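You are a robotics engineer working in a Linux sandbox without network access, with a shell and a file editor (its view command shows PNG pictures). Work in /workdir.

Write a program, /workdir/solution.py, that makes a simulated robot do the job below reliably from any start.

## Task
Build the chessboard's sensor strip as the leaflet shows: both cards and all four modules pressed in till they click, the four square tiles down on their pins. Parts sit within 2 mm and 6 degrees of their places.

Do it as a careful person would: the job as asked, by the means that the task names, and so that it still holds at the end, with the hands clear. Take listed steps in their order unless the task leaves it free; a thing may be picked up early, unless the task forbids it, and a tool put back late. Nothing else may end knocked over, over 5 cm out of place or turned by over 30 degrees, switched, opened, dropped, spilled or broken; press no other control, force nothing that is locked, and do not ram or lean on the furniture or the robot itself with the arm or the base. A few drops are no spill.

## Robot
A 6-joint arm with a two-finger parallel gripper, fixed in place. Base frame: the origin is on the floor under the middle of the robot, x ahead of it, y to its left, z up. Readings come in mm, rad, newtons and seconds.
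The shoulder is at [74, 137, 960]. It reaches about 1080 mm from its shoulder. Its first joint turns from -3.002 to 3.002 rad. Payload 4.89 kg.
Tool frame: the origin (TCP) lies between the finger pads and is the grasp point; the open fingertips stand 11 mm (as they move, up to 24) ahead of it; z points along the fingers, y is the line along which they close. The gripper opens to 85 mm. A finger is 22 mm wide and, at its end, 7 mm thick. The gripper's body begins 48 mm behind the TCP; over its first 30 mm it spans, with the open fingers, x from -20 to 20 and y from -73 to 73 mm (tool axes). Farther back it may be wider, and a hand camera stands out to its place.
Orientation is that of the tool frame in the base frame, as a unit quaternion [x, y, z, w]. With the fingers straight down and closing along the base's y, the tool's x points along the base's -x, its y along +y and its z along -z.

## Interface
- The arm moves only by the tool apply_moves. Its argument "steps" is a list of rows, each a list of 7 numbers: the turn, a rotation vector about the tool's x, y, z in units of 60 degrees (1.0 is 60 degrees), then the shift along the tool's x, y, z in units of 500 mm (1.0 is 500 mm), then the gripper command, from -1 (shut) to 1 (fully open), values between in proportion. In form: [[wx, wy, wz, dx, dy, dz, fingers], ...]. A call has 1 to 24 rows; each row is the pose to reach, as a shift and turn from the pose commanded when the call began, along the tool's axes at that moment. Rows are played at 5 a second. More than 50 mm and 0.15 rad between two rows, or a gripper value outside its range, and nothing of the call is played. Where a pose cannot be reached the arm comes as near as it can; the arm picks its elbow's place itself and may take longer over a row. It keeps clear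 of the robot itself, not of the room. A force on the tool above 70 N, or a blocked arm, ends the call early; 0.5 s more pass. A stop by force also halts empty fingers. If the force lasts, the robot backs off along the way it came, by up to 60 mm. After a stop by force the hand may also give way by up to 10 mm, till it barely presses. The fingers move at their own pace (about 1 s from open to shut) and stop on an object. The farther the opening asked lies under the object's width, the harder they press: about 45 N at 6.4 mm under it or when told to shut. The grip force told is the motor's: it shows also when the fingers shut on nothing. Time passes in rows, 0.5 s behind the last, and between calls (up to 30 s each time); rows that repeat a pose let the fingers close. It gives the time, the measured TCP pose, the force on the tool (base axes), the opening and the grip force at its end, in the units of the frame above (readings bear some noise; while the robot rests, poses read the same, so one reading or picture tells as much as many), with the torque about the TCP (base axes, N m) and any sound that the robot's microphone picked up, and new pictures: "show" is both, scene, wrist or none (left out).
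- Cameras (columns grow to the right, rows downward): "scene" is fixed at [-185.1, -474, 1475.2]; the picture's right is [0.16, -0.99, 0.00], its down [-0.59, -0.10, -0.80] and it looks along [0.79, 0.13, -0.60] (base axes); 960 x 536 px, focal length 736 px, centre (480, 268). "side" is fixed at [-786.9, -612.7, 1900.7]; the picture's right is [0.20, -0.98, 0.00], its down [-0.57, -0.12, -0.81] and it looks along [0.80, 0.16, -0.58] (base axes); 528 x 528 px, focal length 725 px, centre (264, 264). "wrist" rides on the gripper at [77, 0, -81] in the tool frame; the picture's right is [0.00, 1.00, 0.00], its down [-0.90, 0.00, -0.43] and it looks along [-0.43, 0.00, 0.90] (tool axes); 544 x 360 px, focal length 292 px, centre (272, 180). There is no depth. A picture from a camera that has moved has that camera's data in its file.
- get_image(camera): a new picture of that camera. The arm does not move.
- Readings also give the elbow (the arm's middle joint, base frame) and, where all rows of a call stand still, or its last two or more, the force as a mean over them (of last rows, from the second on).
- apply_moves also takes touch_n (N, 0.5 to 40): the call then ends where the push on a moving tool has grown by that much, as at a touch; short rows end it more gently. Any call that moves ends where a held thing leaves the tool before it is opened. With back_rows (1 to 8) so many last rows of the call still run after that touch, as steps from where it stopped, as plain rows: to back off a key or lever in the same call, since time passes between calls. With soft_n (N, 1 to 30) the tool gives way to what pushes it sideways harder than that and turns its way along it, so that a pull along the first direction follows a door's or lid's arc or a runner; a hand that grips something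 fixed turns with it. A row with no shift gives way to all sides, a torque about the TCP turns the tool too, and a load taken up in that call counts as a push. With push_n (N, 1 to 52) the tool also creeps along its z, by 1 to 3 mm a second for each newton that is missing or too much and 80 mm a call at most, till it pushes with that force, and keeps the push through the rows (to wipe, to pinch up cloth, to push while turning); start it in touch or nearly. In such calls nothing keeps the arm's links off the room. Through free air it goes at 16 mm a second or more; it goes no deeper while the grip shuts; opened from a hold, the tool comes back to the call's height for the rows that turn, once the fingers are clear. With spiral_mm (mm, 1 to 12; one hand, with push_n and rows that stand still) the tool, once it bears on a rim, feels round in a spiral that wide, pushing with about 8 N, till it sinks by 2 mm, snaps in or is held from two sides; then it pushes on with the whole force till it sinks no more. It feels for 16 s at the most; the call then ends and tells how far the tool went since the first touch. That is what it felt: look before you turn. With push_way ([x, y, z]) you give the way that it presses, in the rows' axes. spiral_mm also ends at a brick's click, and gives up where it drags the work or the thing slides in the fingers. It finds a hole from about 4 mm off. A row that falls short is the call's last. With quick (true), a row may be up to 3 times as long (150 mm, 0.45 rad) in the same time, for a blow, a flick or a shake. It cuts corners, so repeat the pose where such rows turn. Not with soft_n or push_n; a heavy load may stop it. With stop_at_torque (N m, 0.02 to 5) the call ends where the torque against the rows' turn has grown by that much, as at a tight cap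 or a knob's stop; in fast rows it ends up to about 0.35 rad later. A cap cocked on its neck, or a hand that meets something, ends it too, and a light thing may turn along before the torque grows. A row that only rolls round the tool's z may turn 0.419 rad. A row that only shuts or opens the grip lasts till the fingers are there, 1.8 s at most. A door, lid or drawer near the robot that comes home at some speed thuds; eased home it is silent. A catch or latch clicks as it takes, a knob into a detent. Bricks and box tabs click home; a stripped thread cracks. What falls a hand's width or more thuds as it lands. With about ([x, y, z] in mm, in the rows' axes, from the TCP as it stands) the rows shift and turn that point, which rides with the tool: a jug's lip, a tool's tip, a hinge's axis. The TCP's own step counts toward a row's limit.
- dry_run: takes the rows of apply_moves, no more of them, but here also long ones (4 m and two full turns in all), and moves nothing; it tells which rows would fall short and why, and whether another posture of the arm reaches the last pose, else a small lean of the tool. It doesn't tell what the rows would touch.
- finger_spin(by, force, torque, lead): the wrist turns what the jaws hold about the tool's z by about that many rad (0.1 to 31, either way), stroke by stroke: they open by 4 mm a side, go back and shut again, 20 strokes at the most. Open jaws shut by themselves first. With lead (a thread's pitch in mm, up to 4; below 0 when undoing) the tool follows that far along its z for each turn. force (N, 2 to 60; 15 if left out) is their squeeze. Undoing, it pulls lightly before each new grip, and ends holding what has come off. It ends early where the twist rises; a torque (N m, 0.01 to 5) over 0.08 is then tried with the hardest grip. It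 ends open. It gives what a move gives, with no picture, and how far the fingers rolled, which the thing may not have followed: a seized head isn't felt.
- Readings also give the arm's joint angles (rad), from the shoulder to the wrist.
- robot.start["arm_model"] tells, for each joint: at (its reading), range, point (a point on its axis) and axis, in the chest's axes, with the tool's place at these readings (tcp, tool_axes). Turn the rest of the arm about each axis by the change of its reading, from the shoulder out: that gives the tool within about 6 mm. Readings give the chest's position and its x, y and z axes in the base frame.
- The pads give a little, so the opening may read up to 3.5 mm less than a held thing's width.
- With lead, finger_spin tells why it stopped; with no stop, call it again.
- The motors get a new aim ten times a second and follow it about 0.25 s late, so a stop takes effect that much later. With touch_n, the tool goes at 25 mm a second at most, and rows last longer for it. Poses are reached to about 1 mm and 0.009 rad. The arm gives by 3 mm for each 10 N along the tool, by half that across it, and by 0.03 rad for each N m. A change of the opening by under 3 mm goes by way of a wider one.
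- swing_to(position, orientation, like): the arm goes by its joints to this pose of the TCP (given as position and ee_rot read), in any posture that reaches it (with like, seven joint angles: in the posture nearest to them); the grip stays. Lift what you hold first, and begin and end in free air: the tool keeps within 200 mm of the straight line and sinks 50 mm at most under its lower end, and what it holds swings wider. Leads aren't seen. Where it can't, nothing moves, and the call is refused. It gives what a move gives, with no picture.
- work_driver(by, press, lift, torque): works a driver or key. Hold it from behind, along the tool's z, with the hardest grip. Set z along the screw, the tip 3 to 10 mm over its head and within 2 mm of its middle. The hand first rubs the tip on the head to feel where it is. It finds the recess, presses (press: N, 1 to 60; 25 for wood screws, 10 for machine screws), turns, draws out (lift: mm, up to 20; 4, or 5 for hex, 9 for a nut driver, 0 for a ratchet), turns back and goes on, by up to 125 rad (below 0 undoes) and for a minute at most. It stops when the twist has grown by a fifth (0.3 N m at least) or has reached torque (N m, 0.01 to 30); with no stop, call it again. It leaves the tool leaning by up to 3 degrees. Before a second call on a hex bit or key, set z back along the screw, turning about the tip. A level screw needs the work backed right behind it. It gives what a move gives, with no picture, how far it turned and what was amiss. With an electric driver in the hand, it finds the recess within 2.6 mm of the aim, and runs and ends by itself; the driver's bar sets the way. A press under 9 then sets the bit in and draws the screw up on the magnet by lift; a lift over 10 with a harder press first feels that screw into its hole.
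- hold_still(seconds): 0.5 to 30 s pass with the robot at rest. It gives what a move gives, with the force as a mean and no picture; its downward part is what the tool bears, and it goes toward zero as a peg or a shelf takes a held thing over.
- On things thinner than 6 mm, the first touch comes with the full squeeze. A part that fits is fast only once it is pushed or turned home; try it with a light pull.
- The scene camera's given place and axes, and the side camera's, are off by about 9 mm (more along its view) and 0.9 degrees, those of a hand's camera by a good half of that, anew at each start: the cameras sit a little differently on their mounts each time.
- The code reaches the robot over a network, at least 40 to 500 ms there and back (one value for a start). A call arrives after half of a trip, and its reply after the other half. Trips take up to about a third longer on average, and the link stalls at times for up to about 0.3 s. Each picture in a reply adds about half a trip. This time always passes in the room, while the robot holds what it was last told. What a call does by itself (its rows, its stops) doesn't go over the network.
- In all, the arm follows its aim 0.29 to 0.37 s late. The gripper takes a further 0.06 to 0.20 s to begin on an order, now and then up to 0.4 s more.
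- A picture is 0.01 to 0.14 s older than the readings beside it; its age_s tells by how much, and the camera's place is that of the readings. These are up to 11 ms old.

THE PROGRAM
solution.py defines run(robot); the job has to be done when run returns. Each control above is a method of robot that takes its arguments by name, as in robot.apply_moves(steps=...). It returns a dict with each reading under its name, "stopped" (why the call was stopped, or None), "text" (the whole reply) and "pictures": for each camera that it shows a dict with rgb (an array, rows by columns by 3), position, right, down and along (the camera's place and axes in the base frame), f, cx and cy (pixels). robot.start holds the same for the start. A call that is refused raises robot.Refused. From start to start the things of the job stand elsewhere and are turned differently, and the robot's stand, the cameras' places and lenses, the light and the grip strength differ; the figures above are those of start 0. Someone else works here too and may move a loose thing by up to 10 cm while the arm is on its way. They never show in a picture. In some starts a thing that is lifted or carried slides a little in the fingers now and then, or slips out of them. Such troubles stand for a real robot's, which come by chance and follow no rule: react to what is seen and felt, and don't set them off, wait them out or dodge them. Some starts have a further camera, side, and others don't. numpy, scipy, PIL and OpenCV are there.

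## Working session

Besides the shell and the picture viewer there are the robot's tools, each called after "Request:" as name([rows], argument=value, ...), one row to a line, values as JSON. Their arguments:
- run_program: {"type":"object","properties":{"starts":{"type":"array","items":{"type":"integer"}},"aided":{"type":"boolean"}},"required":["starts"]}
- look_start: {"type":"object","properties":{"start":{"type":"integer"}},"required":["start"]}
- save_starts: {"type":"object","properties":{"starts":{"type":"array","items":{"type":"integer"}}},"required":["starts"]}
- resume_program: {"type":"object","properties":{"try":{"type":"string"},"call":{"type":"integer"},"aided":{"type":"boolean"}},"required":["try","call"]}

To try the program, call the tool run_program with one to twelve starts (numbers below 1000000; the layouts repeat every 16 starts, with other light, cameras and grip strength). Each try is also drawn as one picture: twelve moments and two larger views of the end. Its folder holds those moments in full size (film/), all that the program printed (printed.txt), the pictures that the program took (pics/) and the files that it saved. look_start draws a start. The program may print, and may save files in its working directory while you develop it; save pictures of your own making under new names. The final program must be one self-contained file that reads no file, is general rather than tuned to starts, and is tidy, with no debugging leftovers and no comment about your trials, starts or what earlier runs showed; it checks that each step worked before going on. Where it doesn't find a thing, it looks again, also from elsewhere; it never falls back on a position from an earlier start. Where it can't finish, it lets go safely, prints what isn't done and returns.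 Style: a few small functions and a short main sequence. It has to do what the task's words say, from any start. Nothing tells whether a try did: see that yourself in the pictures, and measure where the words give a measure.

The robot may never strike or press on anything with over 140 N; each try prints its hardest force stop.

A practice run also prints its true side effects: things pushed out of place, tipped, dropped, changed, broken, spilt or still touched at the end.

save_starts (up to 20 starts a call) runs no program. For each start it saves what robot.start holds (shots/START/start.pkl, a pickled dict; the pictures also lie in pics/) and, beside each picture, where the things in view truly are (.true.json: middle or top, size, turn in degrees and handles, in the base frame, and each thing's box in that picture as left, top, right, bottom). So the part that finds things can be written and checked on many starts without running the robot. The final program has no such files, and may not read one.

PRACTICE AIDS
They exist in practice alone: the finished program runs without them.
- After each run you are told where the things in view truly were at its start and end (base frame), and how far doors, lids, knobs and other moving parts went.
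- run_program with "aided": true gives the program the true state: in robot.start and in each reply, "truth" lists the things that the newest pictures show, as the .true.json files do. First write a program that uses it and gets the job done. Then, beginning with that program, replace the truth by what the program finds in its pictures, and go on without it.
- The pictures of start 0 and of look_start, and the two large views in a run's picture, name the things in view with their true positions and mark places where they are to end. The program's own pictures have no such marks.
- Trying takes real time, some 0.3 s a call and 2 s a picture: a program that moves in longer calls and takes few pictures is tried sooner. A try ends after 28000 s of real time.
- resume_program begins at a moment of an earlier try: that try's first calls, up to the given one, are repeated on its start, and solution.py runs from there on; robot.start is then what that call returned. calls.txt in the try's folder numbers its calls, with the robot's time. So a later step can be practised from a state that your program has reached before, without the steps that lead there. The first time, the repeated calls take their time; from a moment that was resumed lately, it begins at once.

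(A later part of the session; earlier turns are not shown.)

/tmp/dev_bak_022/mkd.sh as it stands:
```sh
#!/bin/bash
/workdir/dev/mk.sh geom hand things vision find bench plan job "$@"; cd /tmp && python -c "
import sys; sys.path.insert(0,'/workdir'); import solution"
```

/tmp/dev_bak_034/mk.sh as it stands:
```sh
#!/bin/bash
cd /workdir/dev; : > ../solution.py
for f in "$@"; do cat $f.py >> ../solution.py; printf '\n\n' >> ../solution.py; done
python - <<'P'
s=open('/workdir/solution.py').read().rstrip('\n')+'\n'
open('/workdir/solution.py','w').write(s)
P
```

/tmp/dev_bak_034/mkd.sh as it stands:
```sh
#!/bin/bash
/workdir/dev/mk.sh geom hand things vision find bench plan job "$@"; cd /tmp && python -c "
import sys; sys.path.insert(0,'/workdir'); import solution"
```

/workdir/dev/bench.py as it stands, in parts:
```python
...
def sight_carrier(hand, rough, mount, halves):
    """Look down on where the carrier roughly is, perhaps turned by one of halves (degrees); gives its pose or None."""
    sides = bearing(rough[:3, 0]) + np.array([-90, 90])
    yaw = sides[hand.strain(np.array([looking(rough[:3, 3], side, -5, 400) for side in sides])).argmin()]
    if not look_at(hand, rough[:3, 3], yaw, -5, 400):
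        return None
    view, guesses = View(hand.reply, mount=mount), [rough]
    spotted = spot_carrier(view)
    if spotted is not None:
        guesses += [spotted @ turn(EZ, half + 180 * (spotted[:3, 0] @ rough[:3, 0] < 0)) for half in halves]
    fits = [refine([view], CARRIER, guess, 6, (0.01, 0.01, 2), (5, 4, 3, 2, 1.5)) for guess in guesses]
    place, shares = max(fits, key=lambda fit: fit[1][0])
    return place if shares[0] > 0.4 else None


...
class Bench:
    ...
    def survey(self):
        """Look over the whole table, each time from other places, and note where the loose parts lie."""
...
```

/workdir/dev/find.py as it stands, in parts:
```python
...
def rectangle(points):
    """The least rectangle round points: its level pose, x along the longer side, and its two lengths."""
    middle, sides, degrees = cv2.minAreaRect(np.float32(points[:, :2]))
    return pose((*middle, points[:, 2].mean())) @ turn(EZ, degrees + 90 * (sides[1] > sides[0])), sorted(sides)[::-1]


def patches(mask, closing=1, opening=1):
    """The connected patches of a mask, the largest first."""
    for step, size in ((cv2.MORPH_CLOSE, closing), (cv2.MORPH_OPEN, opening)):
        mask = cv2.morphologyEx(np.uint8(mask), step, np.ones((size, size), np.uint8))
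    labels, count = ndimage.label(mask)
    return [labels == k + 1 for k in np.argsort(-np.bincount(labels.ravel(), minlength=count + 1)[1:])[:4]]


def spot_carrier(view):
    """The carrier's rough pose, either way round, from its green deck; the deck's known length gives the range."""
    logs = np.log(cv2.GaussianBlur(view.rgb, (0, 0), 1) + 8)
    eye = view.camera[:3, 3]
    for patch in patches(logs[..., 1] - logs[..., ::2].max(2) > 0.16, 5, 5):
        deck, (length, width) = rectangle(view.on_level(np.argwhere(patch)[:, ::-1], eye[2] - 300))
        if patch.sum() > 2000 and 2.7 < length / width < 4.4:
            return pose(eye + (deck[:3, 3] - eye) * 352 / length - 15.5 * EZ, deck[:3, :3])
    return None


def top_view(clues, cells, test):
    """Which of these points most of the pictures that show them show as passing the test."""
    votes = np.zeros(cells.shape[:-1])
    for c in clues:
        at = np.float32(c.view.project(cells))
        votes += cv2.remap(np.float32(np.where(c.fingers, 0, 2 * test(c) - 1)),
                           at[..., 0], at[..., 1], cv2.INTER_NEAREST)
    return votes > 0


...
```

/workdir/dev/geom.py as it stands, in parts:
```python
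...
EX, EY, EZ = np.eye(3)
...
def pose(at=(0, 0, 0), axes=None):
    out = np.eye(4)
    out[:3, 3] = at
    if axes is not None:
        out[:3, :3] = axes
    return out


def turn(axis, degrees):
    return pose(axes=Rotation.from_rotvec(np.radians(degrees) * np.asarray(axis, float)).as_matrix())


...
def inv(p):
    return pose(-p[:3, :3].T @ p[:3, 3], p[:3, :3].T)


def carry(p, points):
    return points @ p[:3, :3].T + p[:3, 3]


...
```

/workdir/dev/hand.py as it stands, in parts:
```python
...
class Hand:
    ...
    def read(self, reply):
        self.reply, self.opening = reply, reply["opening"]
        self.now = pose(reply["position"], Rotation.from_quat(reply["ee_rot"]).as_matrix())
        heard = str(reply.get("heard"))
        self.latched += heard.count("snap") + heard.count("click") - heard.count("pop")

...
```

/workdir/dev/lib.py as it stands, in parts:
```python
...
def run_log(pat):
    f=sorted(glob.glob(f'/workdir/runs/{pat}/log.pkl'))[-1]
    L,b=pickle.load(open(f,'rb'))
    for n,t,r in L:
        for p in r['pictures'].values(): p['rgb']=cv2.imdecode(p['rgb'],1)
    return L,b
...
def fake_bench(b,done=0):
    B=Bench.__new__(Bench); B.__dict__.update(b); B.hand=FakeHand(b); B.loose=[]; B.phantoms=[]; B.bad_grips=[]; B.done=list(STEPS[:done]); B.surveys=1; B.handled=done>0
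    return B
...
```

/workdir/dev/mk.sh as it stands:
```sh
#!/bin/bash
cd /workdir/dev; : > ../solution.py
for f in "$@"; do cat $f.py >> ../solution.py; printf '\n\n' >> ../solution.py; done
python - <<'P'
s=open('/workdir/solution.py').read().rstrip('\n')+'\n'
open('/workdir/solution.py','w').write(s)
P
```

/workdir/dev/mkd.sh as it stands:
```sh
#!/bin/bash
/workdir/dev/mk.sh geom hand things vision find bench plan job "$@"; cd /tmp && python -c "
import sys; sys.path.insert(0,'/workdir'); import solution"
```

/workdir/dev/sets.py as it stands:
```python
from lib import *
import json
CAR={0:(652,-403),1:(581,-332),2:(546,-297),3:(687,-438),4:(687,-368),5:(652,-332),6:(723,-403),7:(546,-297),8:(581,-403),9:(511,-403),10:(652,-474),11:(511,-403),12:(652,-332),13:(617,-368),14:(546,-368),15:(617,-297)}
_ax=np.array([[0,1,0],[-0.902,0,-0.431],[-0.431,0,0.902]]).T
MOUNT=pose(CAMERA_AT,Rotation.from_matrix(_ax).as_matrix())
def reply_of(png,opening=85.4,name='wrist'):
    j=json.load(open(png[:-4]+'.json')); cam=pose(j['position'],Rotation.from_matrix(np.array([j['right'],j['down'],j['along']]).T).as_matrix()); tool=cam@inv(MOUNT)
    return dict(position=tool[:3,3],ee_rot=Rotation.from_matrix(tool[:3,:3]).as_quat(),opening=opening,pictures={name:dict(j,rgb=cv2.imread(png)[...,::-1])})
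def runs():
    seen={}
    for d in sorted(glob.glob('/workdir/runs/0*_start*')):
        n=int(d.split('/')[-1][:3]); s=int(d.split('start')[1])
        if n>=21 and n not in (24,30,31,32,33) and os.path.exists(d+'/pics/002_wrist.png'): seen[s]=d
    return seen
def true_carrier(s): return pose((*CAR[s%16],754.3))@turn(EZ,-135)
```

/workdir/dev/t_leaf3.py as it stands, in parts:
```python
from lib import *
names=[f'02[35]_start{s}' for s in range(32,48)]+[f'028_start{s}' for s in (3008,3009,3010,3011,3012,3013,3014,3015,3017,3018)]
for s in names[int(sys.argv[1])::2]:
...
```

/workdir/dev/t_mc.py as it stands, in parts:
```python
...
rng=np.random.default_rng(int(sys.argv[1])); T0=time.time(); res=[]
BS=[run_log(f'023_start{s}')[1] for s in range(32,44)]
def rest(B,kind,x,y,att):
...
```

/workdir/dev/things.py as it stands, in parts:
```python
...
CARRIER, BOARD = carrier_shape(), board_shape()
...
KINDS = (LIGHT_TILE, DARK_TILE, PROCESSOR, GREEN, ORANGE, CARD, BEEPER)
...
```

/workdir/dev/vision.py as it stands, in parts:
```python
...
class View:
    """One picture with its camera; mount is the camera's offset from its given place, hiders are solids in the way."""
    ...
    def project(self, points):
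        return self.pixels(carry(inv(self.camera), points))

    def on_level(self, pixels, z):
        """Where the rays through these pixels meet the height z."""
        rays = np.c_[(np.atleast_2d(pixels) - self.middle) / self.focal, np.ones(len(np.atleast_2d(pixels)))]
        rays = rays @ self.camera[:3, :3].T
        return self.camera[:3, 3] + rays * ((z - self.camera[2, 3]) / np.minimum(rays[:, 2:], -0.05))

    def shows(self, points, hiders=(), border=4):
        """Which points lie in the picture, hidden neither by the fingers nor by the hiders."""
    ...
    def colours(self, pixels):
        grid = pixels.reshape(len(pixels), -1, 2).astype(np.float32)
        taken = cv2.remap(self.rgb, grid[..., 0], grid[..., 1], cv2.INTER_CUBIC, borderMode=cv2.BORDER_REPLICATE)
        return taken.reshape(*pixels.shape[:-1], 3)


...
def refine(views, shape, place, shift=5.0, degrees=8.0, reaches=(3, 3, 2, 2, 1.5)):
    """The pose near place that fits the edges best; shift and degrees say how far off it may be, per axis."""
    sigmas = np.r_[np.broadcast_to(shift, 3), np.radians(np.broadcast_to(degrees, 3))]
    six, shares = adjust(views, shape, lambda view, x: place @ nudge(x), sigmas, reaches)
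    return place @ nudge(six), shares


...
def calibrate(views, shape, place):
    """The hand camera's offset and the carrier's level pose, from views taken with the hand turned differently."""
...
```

View /tmp/p.png

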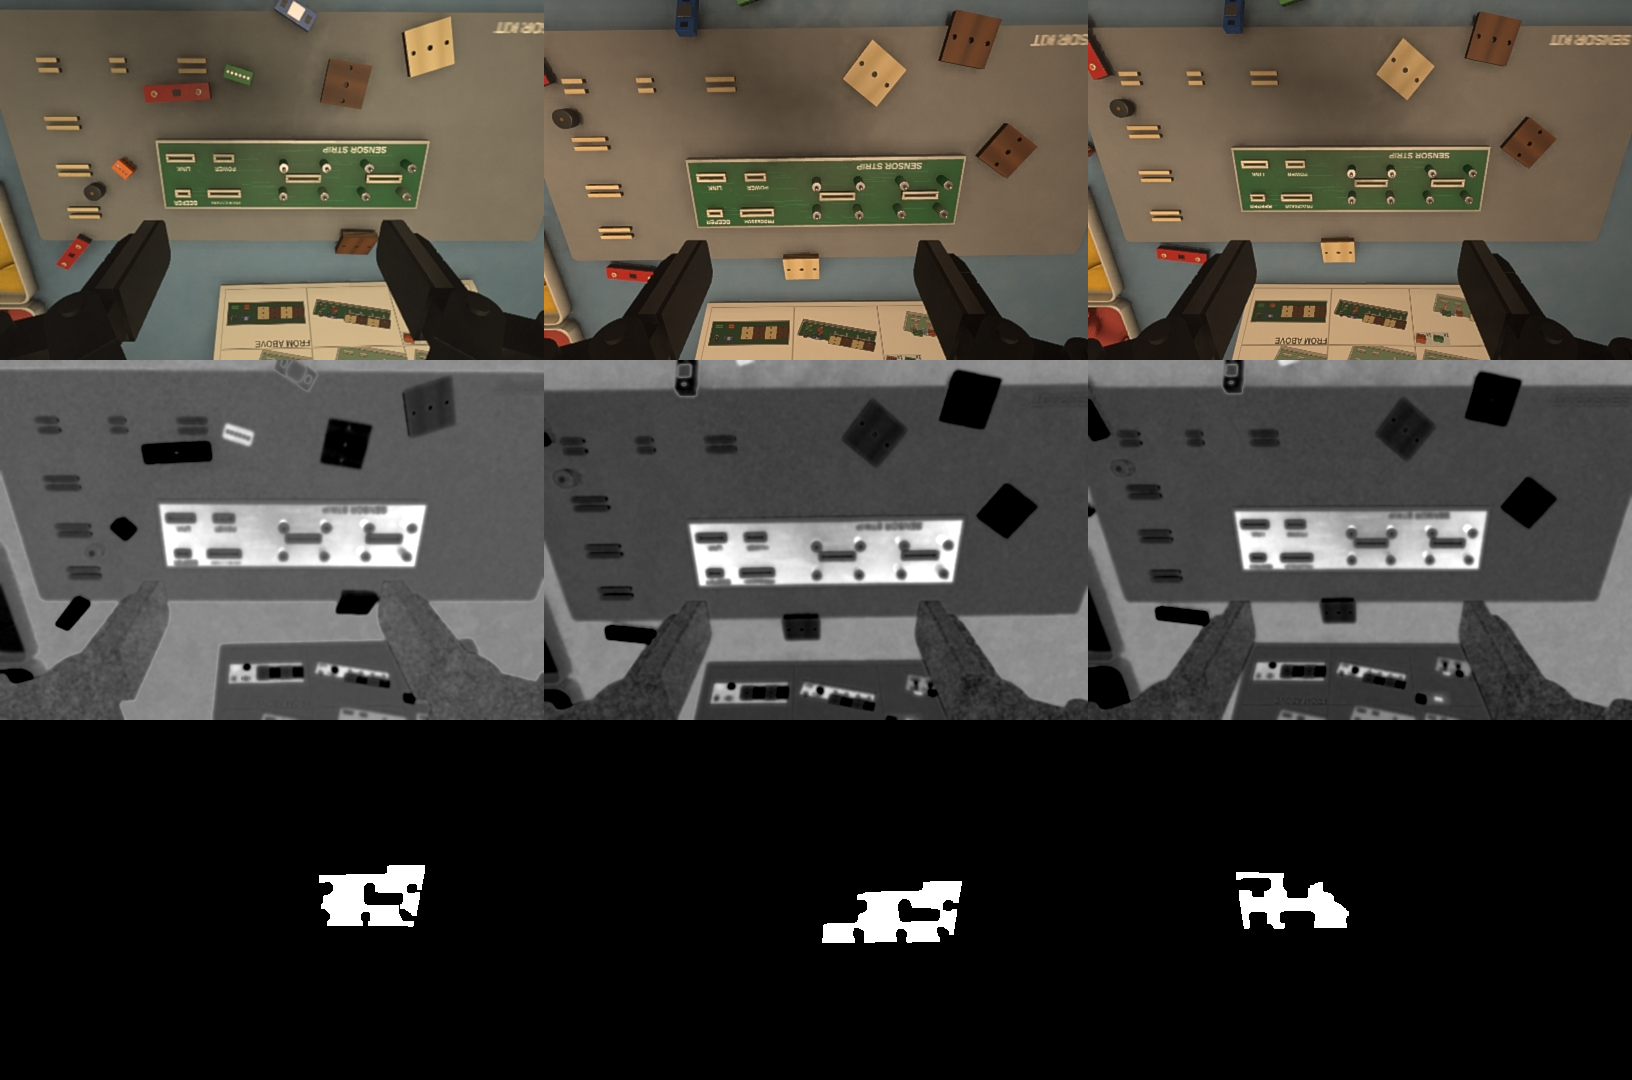

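```bash
cd /workdir/dev && python - <<'E'
s=open('find.py').read()
old=s[s.index("    eye = view.camera[:3, 3]\n    for patch in patches(logs"):s.index("def top_view")]
new='''    eye, green = view.camera[:3, 3], logs[..., 1] - logs[..., ::2].max(2)
    for patch in (patch for bar in (0.16, 0.1, 0.24, 0.04, 0.32) for patch in patches(green > bar, 7, 5)):
        deck, (length, width) = rectangle(view.on_level(np.argwhere(patch)[:, ::-1], eye[2] - 300))
        if patch.sum() > 2000 and 3.2 < length / width < 4.4:
            return pose(eye + (deck[:3, 3] - eye) * 352 / length - 15.5 * EZ, deck[:3, :3])
    return None


'''
open('find.py','w').write(s.replace(old,new))
s=open('bench.py').read()
old=s[s.index("    view, guesses = View(hand.reply, mount=mount), [rough]"):s.index("    place, shares = max(fits")]
new='''    view, guesses = View(hand.reply, mount=mount), [rough]
    spotted = spot_carrier(view)
    if spotted is not None:
        guesses.append(spotted @ turn(EZ, 180 * (spotted[:3, 0] @ rough[:3, 0] < 0)))
    fits = [refine([view], CARRIER, guess @ turn(EZ, half), 6, (0.01, 0.01, 2), (5, 4, 3, 2, 1.5))
            for guess in guesses for half in halves]
'''
open('bench.py','w').write(s.replace(old,new))
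E
cat > t_spot.py <<'E'
from sets import *
R=runs(); rng=np.random.default_rng(0); res={}
for s,d in list(R.items())[int(sys.argv[1])::2]:
    T=true_carrier(s)
    for f,name in (('000_scene','scene'),('000_side','side'),('002_wrist','wrist')):
        if not os.path.exists(f'{d}/pics/{f}.png'): continue
        for gain in ((1,1,1),(1.12,1,0.88),(0.88,1,1.12),(0.93,1,0.93),(1.07,1,1.07)):
            v=View(reply_of(f'{d}/pics/{f}.png',name=name),name); v.rgb=np.float32(v.rgb*gain).clip(0,255); p=spot_carrier(v)
            e=None if p is None else carry(inv(T),p[:3,3]); out='none' if p is None else 'ok' if np.linalg.norm(e)<(30 if name=='wrist' else 90) and abs(p[:3,0]@T[:3,0])>0.99 else 'off'
            res[name,gain==(1,1,1),out]=res.get((name,gain==(1,1,1),out),0)+1
            if name=='wrist' and out!='ok': print(s,gain,out,e)
print(sorted(res.items()))
E
(python t_spot.py 0 > /tmp/c1.txt 2>&1 &); python t_spot.py 1 > /tmp/c2.txt 2>&1; sleep 8; cat /tmp/c1.txt /tmp/c2.txt | cut -c1-700
```

```text
[(('scene', False, 'off'), 3), (('scene', False, 'ok'), 193), (('scene', True, 'ok'), 49), (('side', False, 'none'), 5), (('side', False, 'off'), 6), (('side', False, 'ok'), 185), (('side', True, 'none'), 1), (('side', True, 'off'), 1), (('side', True, 'ok'), 47), (('wrist', False, 'ok'), 196), (('wrist', True, 'ok'), 49)]
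[(('scene', False, 'none'), 3), (('scene', False, 'off'), 2), (('scene', False, 'ok'), 191), (('scene', True, 'none'), 1), (('scene', True, 'ok'), 48), (('side', False, 'none'), 4), (('side', False, 'off'), 1), (('side', False, 'ok'), 191), (('side', True, 'none'), 1), (('side', True, 'ok'), 48), (('wrist', False, 'ok'), 196), (('wrist', True, 'ok'), 49)]
```

```bash
cd /workdir/dev && cat > t_pert.py <<'E'
import lib
from lib import *
rng=np.random.default_rng(int(sys.argv[1])); T0=time.time(); n=0; bad=0
names=[f'023_start{s}' for s in range(32,44)]+[f'028_start{s}' for s in (3008,3009,3010,3011,3012,3013,3014,3015,3017,3018)]+[f'025_start{s}' for s in (44,45,46,47,50,57)]
while time.time()-T0<float(sys.argv[2]):
    name=names[rng.integers(len(names))]; L,b=run_log(name)
    t=rng.uniform(-0.1,0.1); gain=np.array([1+t,1+rng.uniform(-.04,.04),1-t])*np.exp(rng.uniform(-.3,.2)); blur=rng.uniform(0.01,0.7); noise=rng.uniform(0,3)
    i=[k for k,(n_,t_,r) in enumerate(L) if abs(r['opening']-12)<3][0]; cal=[r for _,_,r in L[i-4:i]]; sur=[r for _,_,r in L[i:i+8] if abs(r['opening']-12)<3]
    for r in cal+sur:
        p=r['pictures']['wrist']; p['rgb']=np.uint8((cv2.GaussianBlur(np.float32(p['rgb']),(0,0),blur)*gain+rng.normal(0,noise,p['rgb'].shape)).clip(0,255))
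    views=[View(r) for r in cal]; mount,carrier,shares=calibrate(views,CARRIER,b['carrier']@pose(rng.normal(0,4,3)))
    pts=carry(carrier,np.array([(x,y,0) for x in range(-200,200,5) for y in (-100,-85,85)]))
    white=np.median(np.vstack([v.colours(v.project(pts[v.shows(pts)])) for v in views]),0)
    B=fake_bench(b); B.mount,B.carrier,B.white,B.board,B.surveys=mount,carrier,white,None,0; B.hand.tall=[]; queue=list(sur)
    def look(hand,*a):
        if not queue: return False
        hand.reply=queue.pop(0); return True
    lib.look_at=look; msg=[]
    if min(shares)<0.6: msg.append(('shares',shares.round(2)))
    try: B.survey()
    except Exception as e: msg.append(repr(e))
    truth={(q['name'],tuple(np.round(np.array(q['centre'])/8))):q for r in sur for q in r['truth']}
    for kind in KINDS:
        T=[q for q in truth.values() if q['name']==kind.name]
        for q in T:
            if not any(p.kind is kind and np.linalg.norm(p.middle-q['centre'])<12 for p in B.loose): msg.append(('miss',kind.name,[(round(p.score,1),p.middle.round().tolist()) for p in B.loose if p.kind is kind]))
    n+=1; bad+=bool(msg)
    if msg: print(name,gain.round(2),round(blur,1),round(noise,1),white.round(),msg,flush=True)
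print(n,bad)
E
(python t_pert.py 1 520 > /tmp/c1.txt 2>&1 &); python t_pert.py 2 520 > /tmp/c2.txt 2>&1; sleep 25; cat /tmp/c1.txt /tmp/c2.txt | cut -c1-400
```

```text
Still running in the background as job /tmp/bash_jobs.1000/337eaa974d25 (pid 10457).
```

```bash
cat /tmp/c1.txt /tmp/c2.txt | cut -c1-400
```

```text
10 0
8 0
```

```bash
cd /workdir && dev/mkd.sh && cp solution.py /tmp/final_v3.py && md5sum solution.py && awk 'length>120{print FILENAME": "FNR}' solution.py; cd dev; export OMP_NUM_THREADS=1 OPENBLAS_NUM_THREADS=1; nohup python t_pert.py 3 1800 > /tmp/c3.txt 2>&1 &
```

```text
6c63e2db874c1423b4176820268f9ffc  solution.py
```

Request:
run_program(starts=[6003,7008,7009,7010,7011,7012,7013,7014,7015,7016,7017,7018])

```text
start 6003: the program ran to its end; ended at 743 s after 291 calls; force stops 0; side effects: none; picture: runs/036_start6003/film.png
truly, at the start (base frame, mm): dark square tile middle [673.0, -192.0, 759.0], turned -56.0 degrees; light square tile middle [751.0, -554.0, 753.0], turned -44.0 degrees; dark square tile middle [815.0, -235.0, 759.0], turned -170.0 degrees; light square tile middle [622.0, -293.0, 759.0], turned -83.0 degrees; sensor card middle [576.0, -742.0, 750.0], turned 37.0 degrees; sensor card middle [320.0, -552.0, 764.0], turned -29.0 degrees; processor module middle [429.0, -397.0, 758.0], turned -44.0 degrees; beeper middle [391.0, -589.0, 763.0], turned -98.0 degrees; orange terminal block middle [370.0, -692.0, 748.0], turned -8.0 degrees; green terminal block middle [463.0, -330.0, 750.0], turned -119.0 degrees; sensor kit board middle [655.0, -407.0, 750.0], turned -135.0 degrees; strip carrier middle [687.0, -438.0, 778.0], turned -135.0 degrees
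truly, at the end (base frame, mm): dark square tile middle [793.0, -333.0, 798.0], turned 45.0 degrees; light square tile middle [679.0, -448.0, 798.0], turned -135.0 degrees; dark square tile middle [717.0, -410.0, 798.0], turned -135.0 degrees; light square tile middle [755.0, -372.0, 798.0], turned 45.0 degrees; sensor card middle [774.0, -352.0, 781.0], turned 45.0 degrees; sensor card middle [698.0, -429.0, 781.0], turned 45.0 degrees; processor module middle [638.0, -519.0, 781.0], turned -135.0 degrees; beeper middle [599.0, -559.0, 781.0], turned -135.0 degrees; orange terminal block middle [604.0, -483.0, 782.0], turned 45.0 degrees; green terminal block middle [565.0, -522.0, 782.0], turned -135.0 degrees; strip carrier middle [688.0, -439.0, 778.0], turned -135.0 degrees; sensor kit board middle [656.0, -407.0, 750.0], turned -135.0 degrees; sensor strip leaflet middle [909.0, -638.0, 873.0], turned -135.0 degrees
dark square tile: stopped in row 12: the held thing left the tool
the sensor strip is built

start 7008: the program ran to its end; ended at 788 s after 284 calls; force stops 0; side effects: none; picture: runs/036_start7008/film.png
truly, at the start (base frame, mm): dark square tile middle [804.0, -411.0, 758.0], turned -49.0 degrees; light square tile middle [858.0, -51.0, 754.0], turned 46.0 degrees; dark square tile middle [613.0, -274.0, 759.0], turned 36.0 degrees; light square tile middle [651.0, -176.0, 759.0], turned -28.0 degrees; sensor card middle [507.0, -731.0, 753.0], turned 91.0 degrees; sensor card middle [473.0, -428.0, 764.0], turned -132.0 degrees; processor module middle [512.0, -264.0, 763.0], turned 15.0 degrees; beeper middle [475.0, -614.0, 763.0], turned -64.0 degrees; orange terminal block middle [484.0, -555.0, 764.0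], turned 177.0 degrees; green terminal block middle [512.0, -359.0, 764.0], turned -152.0 degrees
truly, at the end (base frame, mm): dark square tile middle [681.0, -373.0, 798.0], turned 45.0 degrees; light square tile middle [642.0, -412.0, 798.0], turned -135.0 degrees; dark square tile middle [758.0, -297.0, 798.0], turned 45.0 degrees; light square tile middle [720.0, -335.0, 798.0], turned 45.0 degrees; sensor card middle [662.0, -393.0, 781.0], turned -135.0 degrees; sensor card middle [738.0, -316.0, 781.0], turned 45.0 degrees; processor module middle [602.0, -484.0, 781.0], turned -135.0 degrees; beeper middle [563.0, -523.0, 781.0], turned -134.0 degrees; orange terminal block middle [568.0, -447.0, 782.0], turned 45.0 degrees; green terminal block middle [529.0, -486.0, 782.0], turned 45.0 degrees; strip carrier middle [652.0, -403.0, 778.0], turned -135.0 degrees; sensor kit board middle [620.0, -371.0, 750.0], turned -135.0 degrees; sensor strip leaflet middle [930.0, -539.0, 873.0], turned -133.0 degrees
sensor card: stopped in row 9: the held thing left the tool
the sensor strip is built

start 7009: the program ran to its end; ended at 809 s after 297 calls; force stops 0; side effects: none; picture: runs/036_start7009/film.png
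truly, at the start (base frame, mm): dark square tile middle [894.0, -117.0, 759.0], turned 80.0 degrees; light square tile middle [880.0, -238.0, 752.0], turned -74.0 degrees; dark square tile middle [420.0, -259.0, 759.0], turned -89.0 degrees; light square tile middle [595.0, -73.0, 759.0], turned 109.0 degrees; sensor card middle [450.0, -584.0, 764.0], turned -1.0 degrees; sensor card middle [615.0, -465.0, 761.0], turned -57.0 degrees; processor module middle [286.0, -494.0, 763.0], turned -106.0 degrees; beeper middle [645.0, -390.0, 763.0], turned -37.0 degrees; orange terminal block middle [394.0, -378.0, 764.0], turned 86.0 degrees; green terminal block middle [566.0, -172.0, 764.0], turned 63.0 degrees
truly, at the end (base frame, mm): dark square tile middle [687.0, -227.0, 798.0], turned 45.0 degrees; light square tile middle [571.0, -341.0, 798.0], turned -135.0 degrees; dark square tile middle [610.0, -303.0, 798.0], turned 45.0 degrees; light square tile middle [648.0, -265.0, 798.0], turned -135.0 degrees; sensor card middle [591.0, -322.0, 781.0], turned 45.0 degrees; sensor card middle [667.0, -246.0, 781.0], turned -135.0 degrees; processor module middle [531.0, -413.0, 781.0], turned -135.0 degrees; beeper middle [492.0, -452.0, 781.0], turned -134.0 degrees; orange terminal block middle [497.0, -376.0, 782.0], turned 45.0 degrees; green terminal block middle [458.0, -416.0, 782.0], turned 45.0 degrees; strip carrier middle [581.0, -332.0, 778.0], turned -135.0 degrees; sensor kit board middle [549.0, -301.0, 750.0], turned -135.0 degrees; sensor strip leaflet middle [771.0, -567.0, 873.0], turned -139.0 degrees
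sensor card: stopped in row 7: the held thing left the tool
dark square tile: stopped in row 6: the held thing left the tool
the sensor strip is built

start 7010: the program ran to its end; ended at 925 s after 339 calls; force stops 0; side effects: none; picture: runs/036_start7010/film.png
truly, at the start (base frame, mm): dark square tile middle [520.0, -189.0, 759.0], turned -46.0 degrees; light square tile middle [546.0, -37.0, 759.0], turned -16.0 degrees; dark square tile middle [728.0, -146.0, 759.0], turned -154.0 degrees; light square tile middle [793.0, -32.0, 759.0], turned -153.0 degrees; sensor card middle [156.0, -372.0, 751.0], turned -159.0 degrees; sensor card middle [216.0, -317.0, 749.0], turned 42.0 degrees; processor module middle [313.0, -378.0, 763.0], turned -54.0 degrees; beeper middle [393.0, -255.0, 763.0], turned -89.0 degrees; orange terminal block middle [212.0, -458.0, 764.0], turned -66.0 degrees; green terminal block middle [345.0, -161.0, 748.0], turned 158.0 degrees; sensor kit board middle [514.0, -265.0, 750.0], turned -135.0 degrees; strip carrier middle [546.0, -297.0, 778.0], turned -135.0 degrees
truly, at the end (base frame, mm): dark square tile middle [575.0, -267.0, 798.0], turned 45.0 degrees; light square tile middle [614.0, -230.0, 798.0], turned 45.0 degrees; dark square tile middle [652.0, -191.0, 798.0], turned -135.0 degrees; light square tile middle [536.0, -306.0, 798.0], turned 45.0 degrees; sensor card middle [556.0, -287.0, 781.0], turned -135.0 degrees; sensor card middle [632.0, -211.0, 781.0], turned 45.0 degrees; processor module middle [496.0, -378.0, 781.0], turned -135.0 degrees; beeper middle [457.0, -417.0, 781.0], turned 44.0 degrees; orange terminal block middle [462.0, -341.0, 782.0], turned -135.0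 degrees; green terminal block middle [423.0, -380.0, 782.0], turned 45.0 degrees; strip carrier middle [546.0, -297.0, 778.0], turned -135.0 degrees; sensor kit board middle [514.0, -265.0, 750.0], turned -135.0 degrees; sensor strip leaflet middle [689.0, -554.0, 873.0], turned -136.0 degrees
beeper: stopped in row 12: the held thing left the tool
the sensor strip is built

start 7011: the program ran to its end; ended at 720 s after 248 calls; force stops 0; side effects: none; picture: runs/036_start7011/film.png
truly, at the start (base frame, mm): dark square tile middle [673.0, -192.0, 759.0], turned -56.0 degrees; light square tile middle [751.0, -554.0, 753.0], turned -44.0 degrees; dark square tile middle [815.0, -235.0, 759.0], turned -170.0 degrees; light square tile middle [622.0, -293.0, 759.0], turned -83.0 degrees; sensor card middle [576.0, -742.0, 750.0], turned 37.0 degrees; sensor card middle [320.0, -552.0, 764.0], turned -29.0 degrees; processor module middle [429.0, -397.0, 758.0], turned -44.0 degrees; beeper middle [391.0, -589.0, 763.0], turned -98.0 degrees; orange terminal block middle [370.0, -692.0, 748.0], turned -8.0 degrees; green terminal block middle [463.0, -330.0, 750.0], turned -119.0 degrees
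truly, at the end (base frame, mm): dark square tile middle [717.0, -410.0, 798.0], turned 44.0 degrees; light square tile middle [680.0, -448.0, 798.0], turned -135.0 degrees; dark square tile middle [794.0, -334.0, 798.0], turned -135.0 degrees; light square tile middle [755.0, -372.0, 798.0], turned 45.0 degrees; sensor card middle [774.0, -352.0, 781.0], turned 45.0 degrees; sensor card middle [698.0, -429.0, 781.0], turned 45.0 degrees; processor module middle [638.0, -519.0, 781.0], turned -135.0 degrees; beeper middle [598.0, -559.0, 781.0], turned -135.0 degrees; orange terminal block middle [604.0, -483.0, 782.0], turned -135.0 degrees; green terminal block middle [565.0, -522.0, 782.0], turned -135.0 degrees; strip carrier middle [688.0, -439.0, 778.0], turned -135.0 degrees; sensor kit board middle [656.0, -407.0, 750.0], turned -135.0 degrees; sensor strip leaflet middle [909.0, -638.0, 873.0], turned -135.0 degrees
the sensor strip is built

start 7012: the program ran to its end; ended at 710 s after 261 calls; force stops 0; side effects: none; picture: runs/036_start7012/film.png
truly, at the start (base frame, mm): dark square tile middle [1006.0, -141.0, 757.0], turned 163.0 degrees; light square tile middle [818.0, -94.0, 759.0], turned -26.0 degrees; dark square tile middle [608.0, -145.0, 755.0], turned -60.0 degrees; light square tile middle [702.0, -63.0, 757.0], turned 160.0 degrees; sensor card middle [557.0, -288.0, 764.0], turned -170.0 degrees; sensor card middle [329.0, -507.0, 764.0], turned -17.0 degrees; processor module middle [467.0, -674.0, 763.0], turned -175.0 degrees; beeper middle [637.0, -247.0, 763.0], turned -69.0 degrees; orange terminal block middle [450.0, -287.0, 748.0], turned 11.0 degrees; green terminal block middle [525.0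, -404.0, 764.0], turned 96.0 degrees
truly, at the end (base frame, mm): dark square tile middle [717.0, -338.0, 798.0], turned -135.0 degrees; light square tile middle [755.0, -300.0, 798.0], turned 45.0 degrees; dark square tile middle [793.0, -261.0, 798.0], turned 45.0 degrees; light square tile middle [678.0, -377.0, 798.0], turned -135.0 degrees; sensor card middle [697.0, -358.0, 781.0], turned -135.0 degrees; sensor card middle [774.0, -281.0, 781.0], turned 45.0 degrees; processor module middle [638.0, -448.0, 781.0], turned 45.0 degrees; beeper middle [598.0, -488.0, 781.0], turned -133.0 degrees; orange terminal block middle [604.0, -412.0, 782.0], turned 45.0 degrees; green terminal block middle [564.0, -451.0, 782.0], turned 45.0 degrees; strip carrier middle [687.0, -368.0, 778.0], turned -135.0 degrees; sensor kit board middle [656.0, -336.0, 750.0], turned -135.0 degrees; sensor strip leaflet middle [980.0, -482.0, 873.0], turned -142.0 degrees
processor module: stopped in row 19: the held thing left the tool
the sensor strip is built

start 7013: the program ran to its end; ended at 713 s after 278 calls; force stops 0; side effects: none; picture: runs/036_start7013/film.png
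truly, at the start (base frame, mm): dark square tile middle [762.0, -110.0, 759.0], turned -143.0 degrees; light square tile middle [608.0, -191.0, 759.0], turned 105.0 degrees; dark square tile middle [910.0, -238.0, 756.0], turned -134.0 degrees; light square tile middle [935.0, -43.0, 753.0], turned 110.0 degrees; sensor card middle [472.0, -383.0, 764.0], turned 38.0 degrees; sensor card middle [547.0, -621.0, 750.0], turned 45.0 degrees; processor module middle [565.0, -532.0, 763.0], turned 134.0 degrees; beeper middle [377.0, -276.0, 749.0], turned 57.0 degrees; orange terminal block middle [260.0, -503.0, 750.0], turned 112.0 degrees; green terminal block middle [802.0, -390.0, 750.0], turned 52.0 degrees; yellow duster middle [358.0, -783.0, 756.0]; wash dish middle [362.0, -785.0, 753.0], turned -135.0 degrees; strip carrier middle [652.0, -332.0, 778.0], turned -135.0 degrees; sensor kit board middle [620.0, -301.0, 750.0], turned -135.0 degrees
truly, at the end (base frame, mm): dark square tile middle [757.0, -226.0, 798.0], turned -135.0 degrees; light square tile middle [719.0, -265.0, 798.0], turned -135.0 degrees; dark square tile middle [681.0, -304.0, 798.0], turned -135.0 degrees; light square tile middle [643.0, -341.0, 798.0], turned -135.0 degrees; sensor card middle [739.0, -246.0, 781.0], turned -135.0 degrees; sensor card middle [662.0, -322.0, 781.0], turned 45.0 degrees; processor module middle [602.0, -413.0, 781.0], turned 45.0 degrees; beeper middle [563.0, -453.0, 781.0], turned 45.0 degrees; orange terminal block middle [568.0, -376.0, 782.0], turned 45.0 degrees; green terminal block middle [529.0, -416.0, 782.0], turned -135.0 degrees; strip carrier middle [652.0, -332.0, 778.0], turned -135.0 degrees; sensor kit board middle [620.0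, -301.0, 750.0], turned -135.0 degrees; sensor strip leaflet middle [925.0, -472.0, 873.0], turned -130.0 degrees
dark square tile: stopped in row 7: the held thing left the tool
the sensor strip is built

start 7014: the program ran to its end; ended at 701 s after 287 calls; force stops 0; side effects: none; picture: runs/036_start7014/film.png
truly, at the start (base frame, mm): dark square tile middle [672.0, -238.0, 759.0], turned -137.0 degrees; light square tile middle [759.0, -128.0, 759.0], turned 30.0 degrees; dark square tile middle [1026.0, -265.0, 756.0], turned 153.0 degrees; light square tile middle [919.0, -95.0, 759.0], turned 53.0 degrees; sensor card middle [557.0, -356.0, 764.0], turned 6.0 degrees; sensor card middle [740.0, -521.0, 764.0], turned -104.0 degrees; processor module middle [347.0, -586.0, 757.0], turned -135.0 degrees; beeper middle [606.0, -726.0, 749.0], turned 168.0 degrees; orange terminal block middle [383.0, -537.0, 764.0], turned -31.0 degrees; green terminal block middle [462.0, -341.0, 750.0], turned -22.0 degrees; sensor kit board middle [691.0, -371.0, 750.0], turned -135.0 degrees; strip carrier middle [723.0, -403.0, 778.0], turned -135.0 degrees
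truly, at the end (base frame, mm): dark square tile middle [829.0, -297.0, 798.0], turned -135.0 degrees; light square tile middle [714.0, -412.0, 798.0], turned 45.0 degrees; dark square tile middle [753.0, -374.0, 798.0], turned -135.0 degrees; light square tile middle [791.0, -335.0, 798.0], turned 45.0 degrees; sensor card middle [809.0, -317.0, 781.0], turned 45.0 degrees; sensor card middle [733.0, -393.0, 781.0], turned 45.0 degrees; processor module middle [673.0, -484.0, 781.0], turned -135.0 degrees; beeper middle [634.0, -524.0, 781.0], turned -135.0 degrees; orange terminal block middle [640.0, -447.0, 782.0], turned -135.0 degrees; green terminal block middle [600.0, -487.0, 782.0], turned -135.0 degrees; strip carrier middle [723.0, -403.0, 778.0], turned -135.0 degrees; sensor kit board middle [691.0, -371.0, 750.0], turned -135.0 degrees; sensor strip leaflet middle [1004.0, -545.0, 873.0], turned -132.0 degrees
dark square tile: it has been moved
dark square tile: stopped in row 7: the held thing left the tool
the sensor strip is built

start 7015: the program ran to its end; ended at 710 s after 281 calls; force stops 0; side effects: none; picture: runs/036_start7015/film.png
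truly, at the start (base frame, mm): dark square tile middle [685.0, -74.0, 759.0], turned 86.0 degrees; light square tile middle [883.0, -42.0, 745.0], turned 125.0 degrees; dark square tile middle [407.0, -227.0, 759.0], turned 123.0 degrees; light square tile middle [775.0, 54.0, 752.0], turned 78.0 degrees; sensor card middle [210.0, -560.0, 750.0], turned 141.0 degrees; sensor card middle [366.0, -611.0, 764.0], turned -37.0 degrees; processor module middle [421.0, -540.0, 763.0], turned 18.0 degrees; beeper middle [409.0, -470.0, 763.0], turned 56.0 degrees; orange terminal block middle [307.0, -407.0, 764.0], turned 90.0 degrees; green terminal block middle [303.0, -222.0, 750.0], turned 112.0 degrees; strip carrier middle [546.0, -297.0, 778.0], turned -135.0 degrees; sensor kit board middle [514.0, -265.0, 750.0], turned -135.0 degrees
truly, at the end (base frame, mm): dark square tile middle [652.0, -191.0, 798.0], turned -135.0 degrees; light square tile middle [613.0, -230.0, 798.0], turned -135.0 degrees; dark square tile middle [575.0, -268.0, 798.0], turned -135.0 degrees; light square tile middle [537.0, -306.0, 798.0], turned -135.0 degrees; sensor card middle [555.0, -287.0, 781.0], turned 45.0 degrees; sensor card middle [632.0, -210.0, 781.0], turned 45.0 degrees; processor module middle [496.0, -378.0, 781.0], turned -135.0 degrees; beeper middle [456.0, -417.0, 781.0], turned 45.0 degrees; orange terminal block middle [462.0, -341.0, 782.0], turned 45.0 degrees; green terminal block middle [422.0, -380.0, 782.0], turned 45.0 degrees; strip carrier middle [545.0, -297.0, 778.0], turned -135.0 degrees; sensor kit board middle [514.0, -265.0, 750.0], turned -135.0 degrees; sensor strip leaflet middle [660.0, -575.0, 873.0], turned -133.0 degrees
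sensor card: it has been moved
the sensor strip is built

start 7016: the program ran to its end; ended at 658 s after 262 calls; force stops 0; side effects: none; picture: runs/036_start7016/film.png
truly, at the start (base frame, mm): dark square tile middle [793.0, -228.0, 759.0], turned 160.0 degrees; light square tile middle [898.0, -136.0, 745.0], turned -31.0 degrees; dark square tile middle [789.0, -52.0, 754.0], turned 151.0 degrees; light square tile middle [749.0, -402.0, 756.0], turned -45.0 degrees; sensor card middle [403.0, -594.0, 764.0], turned 101.0 degrees; sensor card middle [227.0, -582.0, 764.0], turned -107.0 degrees; processor module middle [466.0, -701.0, 749.0], turned 23.0 degrees; beeper middle [517.0, -347.0, 763.0], turned 31.0 degrees; orange terminal block middle [240.0, -486.0, 764.0], turned -27.0 degrees; green terminal block middle [380.0, -340.0, 764.0], turned -145.0 degrees; sensor kit board middle [549.0, -371.0, 750.0], turned -135.0 degrees; strip carrier middle [581.0, -403.0, 778.0], turned -135.0 degrees
truly, at the end (base frame, mm): dark square tile middle [610.0, -374.0, 798.0], turned 45.0 degrees; light square tile middle [572.0, -412.0, 798.0], turned -135.0 degrees; dark square tile middle [687.0, -298.0, 798.0], turned -135.0 degrees; light square tile middle [649.0, -336.0, 798.0], turned 45.0 degrees; sensor card middle [592.0, -393.0, 781.0], turned 45.0 degrees; sensor card middle [668.0, -317.0, 781.0], turned 45.0 degrees; processor module middle [532.0, -484.0, 781.0], turned -135.0 degrees; beeper middle [492.0, -523.0, 781.0], turned -135.0 degrees; orange terminal block middle [498.0, -447.0, 782.0], turned -135.0 degrees; green terminal block middle [458.0, -487.0, 782.0], turned -135.0 degrees; strip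 carrier middle [581.0, -403.0, 778.0], turned -135.0 degrees; sensor kit board middle [549.0, -371.0, 750.0], turned -135.0 degrees; sensor strip leaflet middle [833.0, -553.0, 873.0], turned -137.0 degrees
dark square tile: it has been moved
the sensor strip is built

start 7017: the program ran to its end; ended at 832 s after 298 calls; force stops 0; side effects: none; picture: runs/036_start7017/film.png
truly, at the start (base frame, mm): dark square tile middle [640.0, -440.0, 756.0], turned 162.0 degrees; light square tile middle [696.0, -228.0, 759.0], turned 54.0 degrees; dark square tile middle [523.0, -180.0, 759.0], turned 81.0 degrees; light square tile middle [634.0, -92.0, 759.0], turned 139.0 degrees; sensor card middle [377.0, -332.0, 764.0], turned 98.0 degrees; sensor card middle [235.0, -409.0, 764.0], turned -72.0 degrees; processor module middle [250.0, -525.0, 763.0], turned 26.0 degrees; beeper middle [163.0, -447.0, 749.0], turned 167.0 degrees; orange terminal block middle [133.0, -584.0, 750.0], turned -159.0 degrees; green terminal block middle [494.0, -306.0, 764.0], turned -125.0 degrees; yellow duster middle [217.0, -854.0, 756.0]; wash dish middle [221.0, -856.0, 753.0], turned -135.0 degrees
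truly, at the end (base frame, mm): dark square tile middle [541.0, -373.0, 798.0], turned 45.0 degrees; light square tile middle [579.0, -335.0, 798.0], turned -135.0 degrees; dark square tile middle [617.0, -297.0, 798.0], turned -135.0 degrees; light square tile middle [502.0, -411.0, 798.0], turned 45.0 degrees; sensor card middle [522.0, -392.0, 781.0], turned 45.0 degrees; sensor card middle [599.0, -316.0, 781.0], turned 45.0 degrees; processor module middle [462.0, -483.0, 781.0], turned 45.0 degrees; beeper middle [422.0, -522.0, 781.0], turned 45.0 degrees; orange terminal block middle [428.0, -446.0, 782.0], turned -135.0 degrees; green terminal block middle [388.0, -485.0, 782.0], turned -135.0 degrees; strip carrier middle [512.0, -402.0, 778.0], turned -135.0 degrees; sensor kit board middle [479.0, -371.0, 750.0], turned -135.0 degrees; sensor strip leaflet middle [730.0, -571.0, 873.0], turned -136.0 degrees
green terminal block: it has been moved
the sensor strip is built

start 7018: the program ran to its end; ended at 681 s after 270 calls; force stops 0; side effects: none; picture: runs/036_start7018/film.png
truly, at the start (base frame, mm): dark square tile middle [980.0, -248.0, 755.0], turned -54.0 degrees; light square tile middle [808.0, -483.0, 756.0], turned 135.0 degrees; dark square tile middle [879.0, -412.0, 757.0], turned -158.0 degrees; light square tile middle [715.0, -183.0, 759.0], turned -35.0 degrees; sensor card middle [519.0, -771.0, 761.0], turned -68.0 degrees; sensor card middle [309.0, -694.0, 753.0], turned -92.0 degrees; processor module middle [543.0, -431.0, 763.0], turned -169.0 degrees; beeper middle [470.0, -348.0, 749.0], turned -41.0 degrees; orange terminal block middle [622.0, -655.0, 764.0], turned -28.0 degrees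; green terminal block middle [589.0, -264.0, 764.0], turned 48.0 degrees
truly, at the end (base frame, mm): dark square tile middle [682.0, -446.0, 798.0], turned -135.0 degrees; light square tile middle [644.0, -483.0, 798.0], turned 45.0 degrees; dark square tile middle [758.0, -369.0, 798.0], turned -135.0 degrees; light square tile middle [720.0, -408.0, 798.0], turned 45.0 degrees; sensor card middle [663.0, -464.0, 781.0], turned -135.0 degrees; sensor card middle [739.0, -388.0, 781.0], turned 45.0 degrees; processor module middle [603.0, -555.0, 781.0], turned 45.0 degrees; beeper middle [563.0, -594.0, 781.0], turned -136.0 degrees; orange terminal block middle [569.0, -518.0, 782.0], turned -135.0 degrees; green terminal block middle [529.0, -558.0, 782.0], turned -135.0 degrees; strip carrier middle [652.0, -474.0, 778.0], turned -135.0 degrees; sensor kit board middle [620.0, -442.0, 750.0], turned -135.0 degrees; sensor strip leaflet middle [933.0, -610.0, 873.0], turned -140.0 degrees
beeper: stopped in row 16: the held thing left the tool
the sensor strip is built
```

```bash
cd /workdir; cat /tmp/c3.txt | cut -c1-400; md5sum solution.py
```

```text
15 0
6c63e2db874c1423b4176820268f9ffc  solution.py
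```

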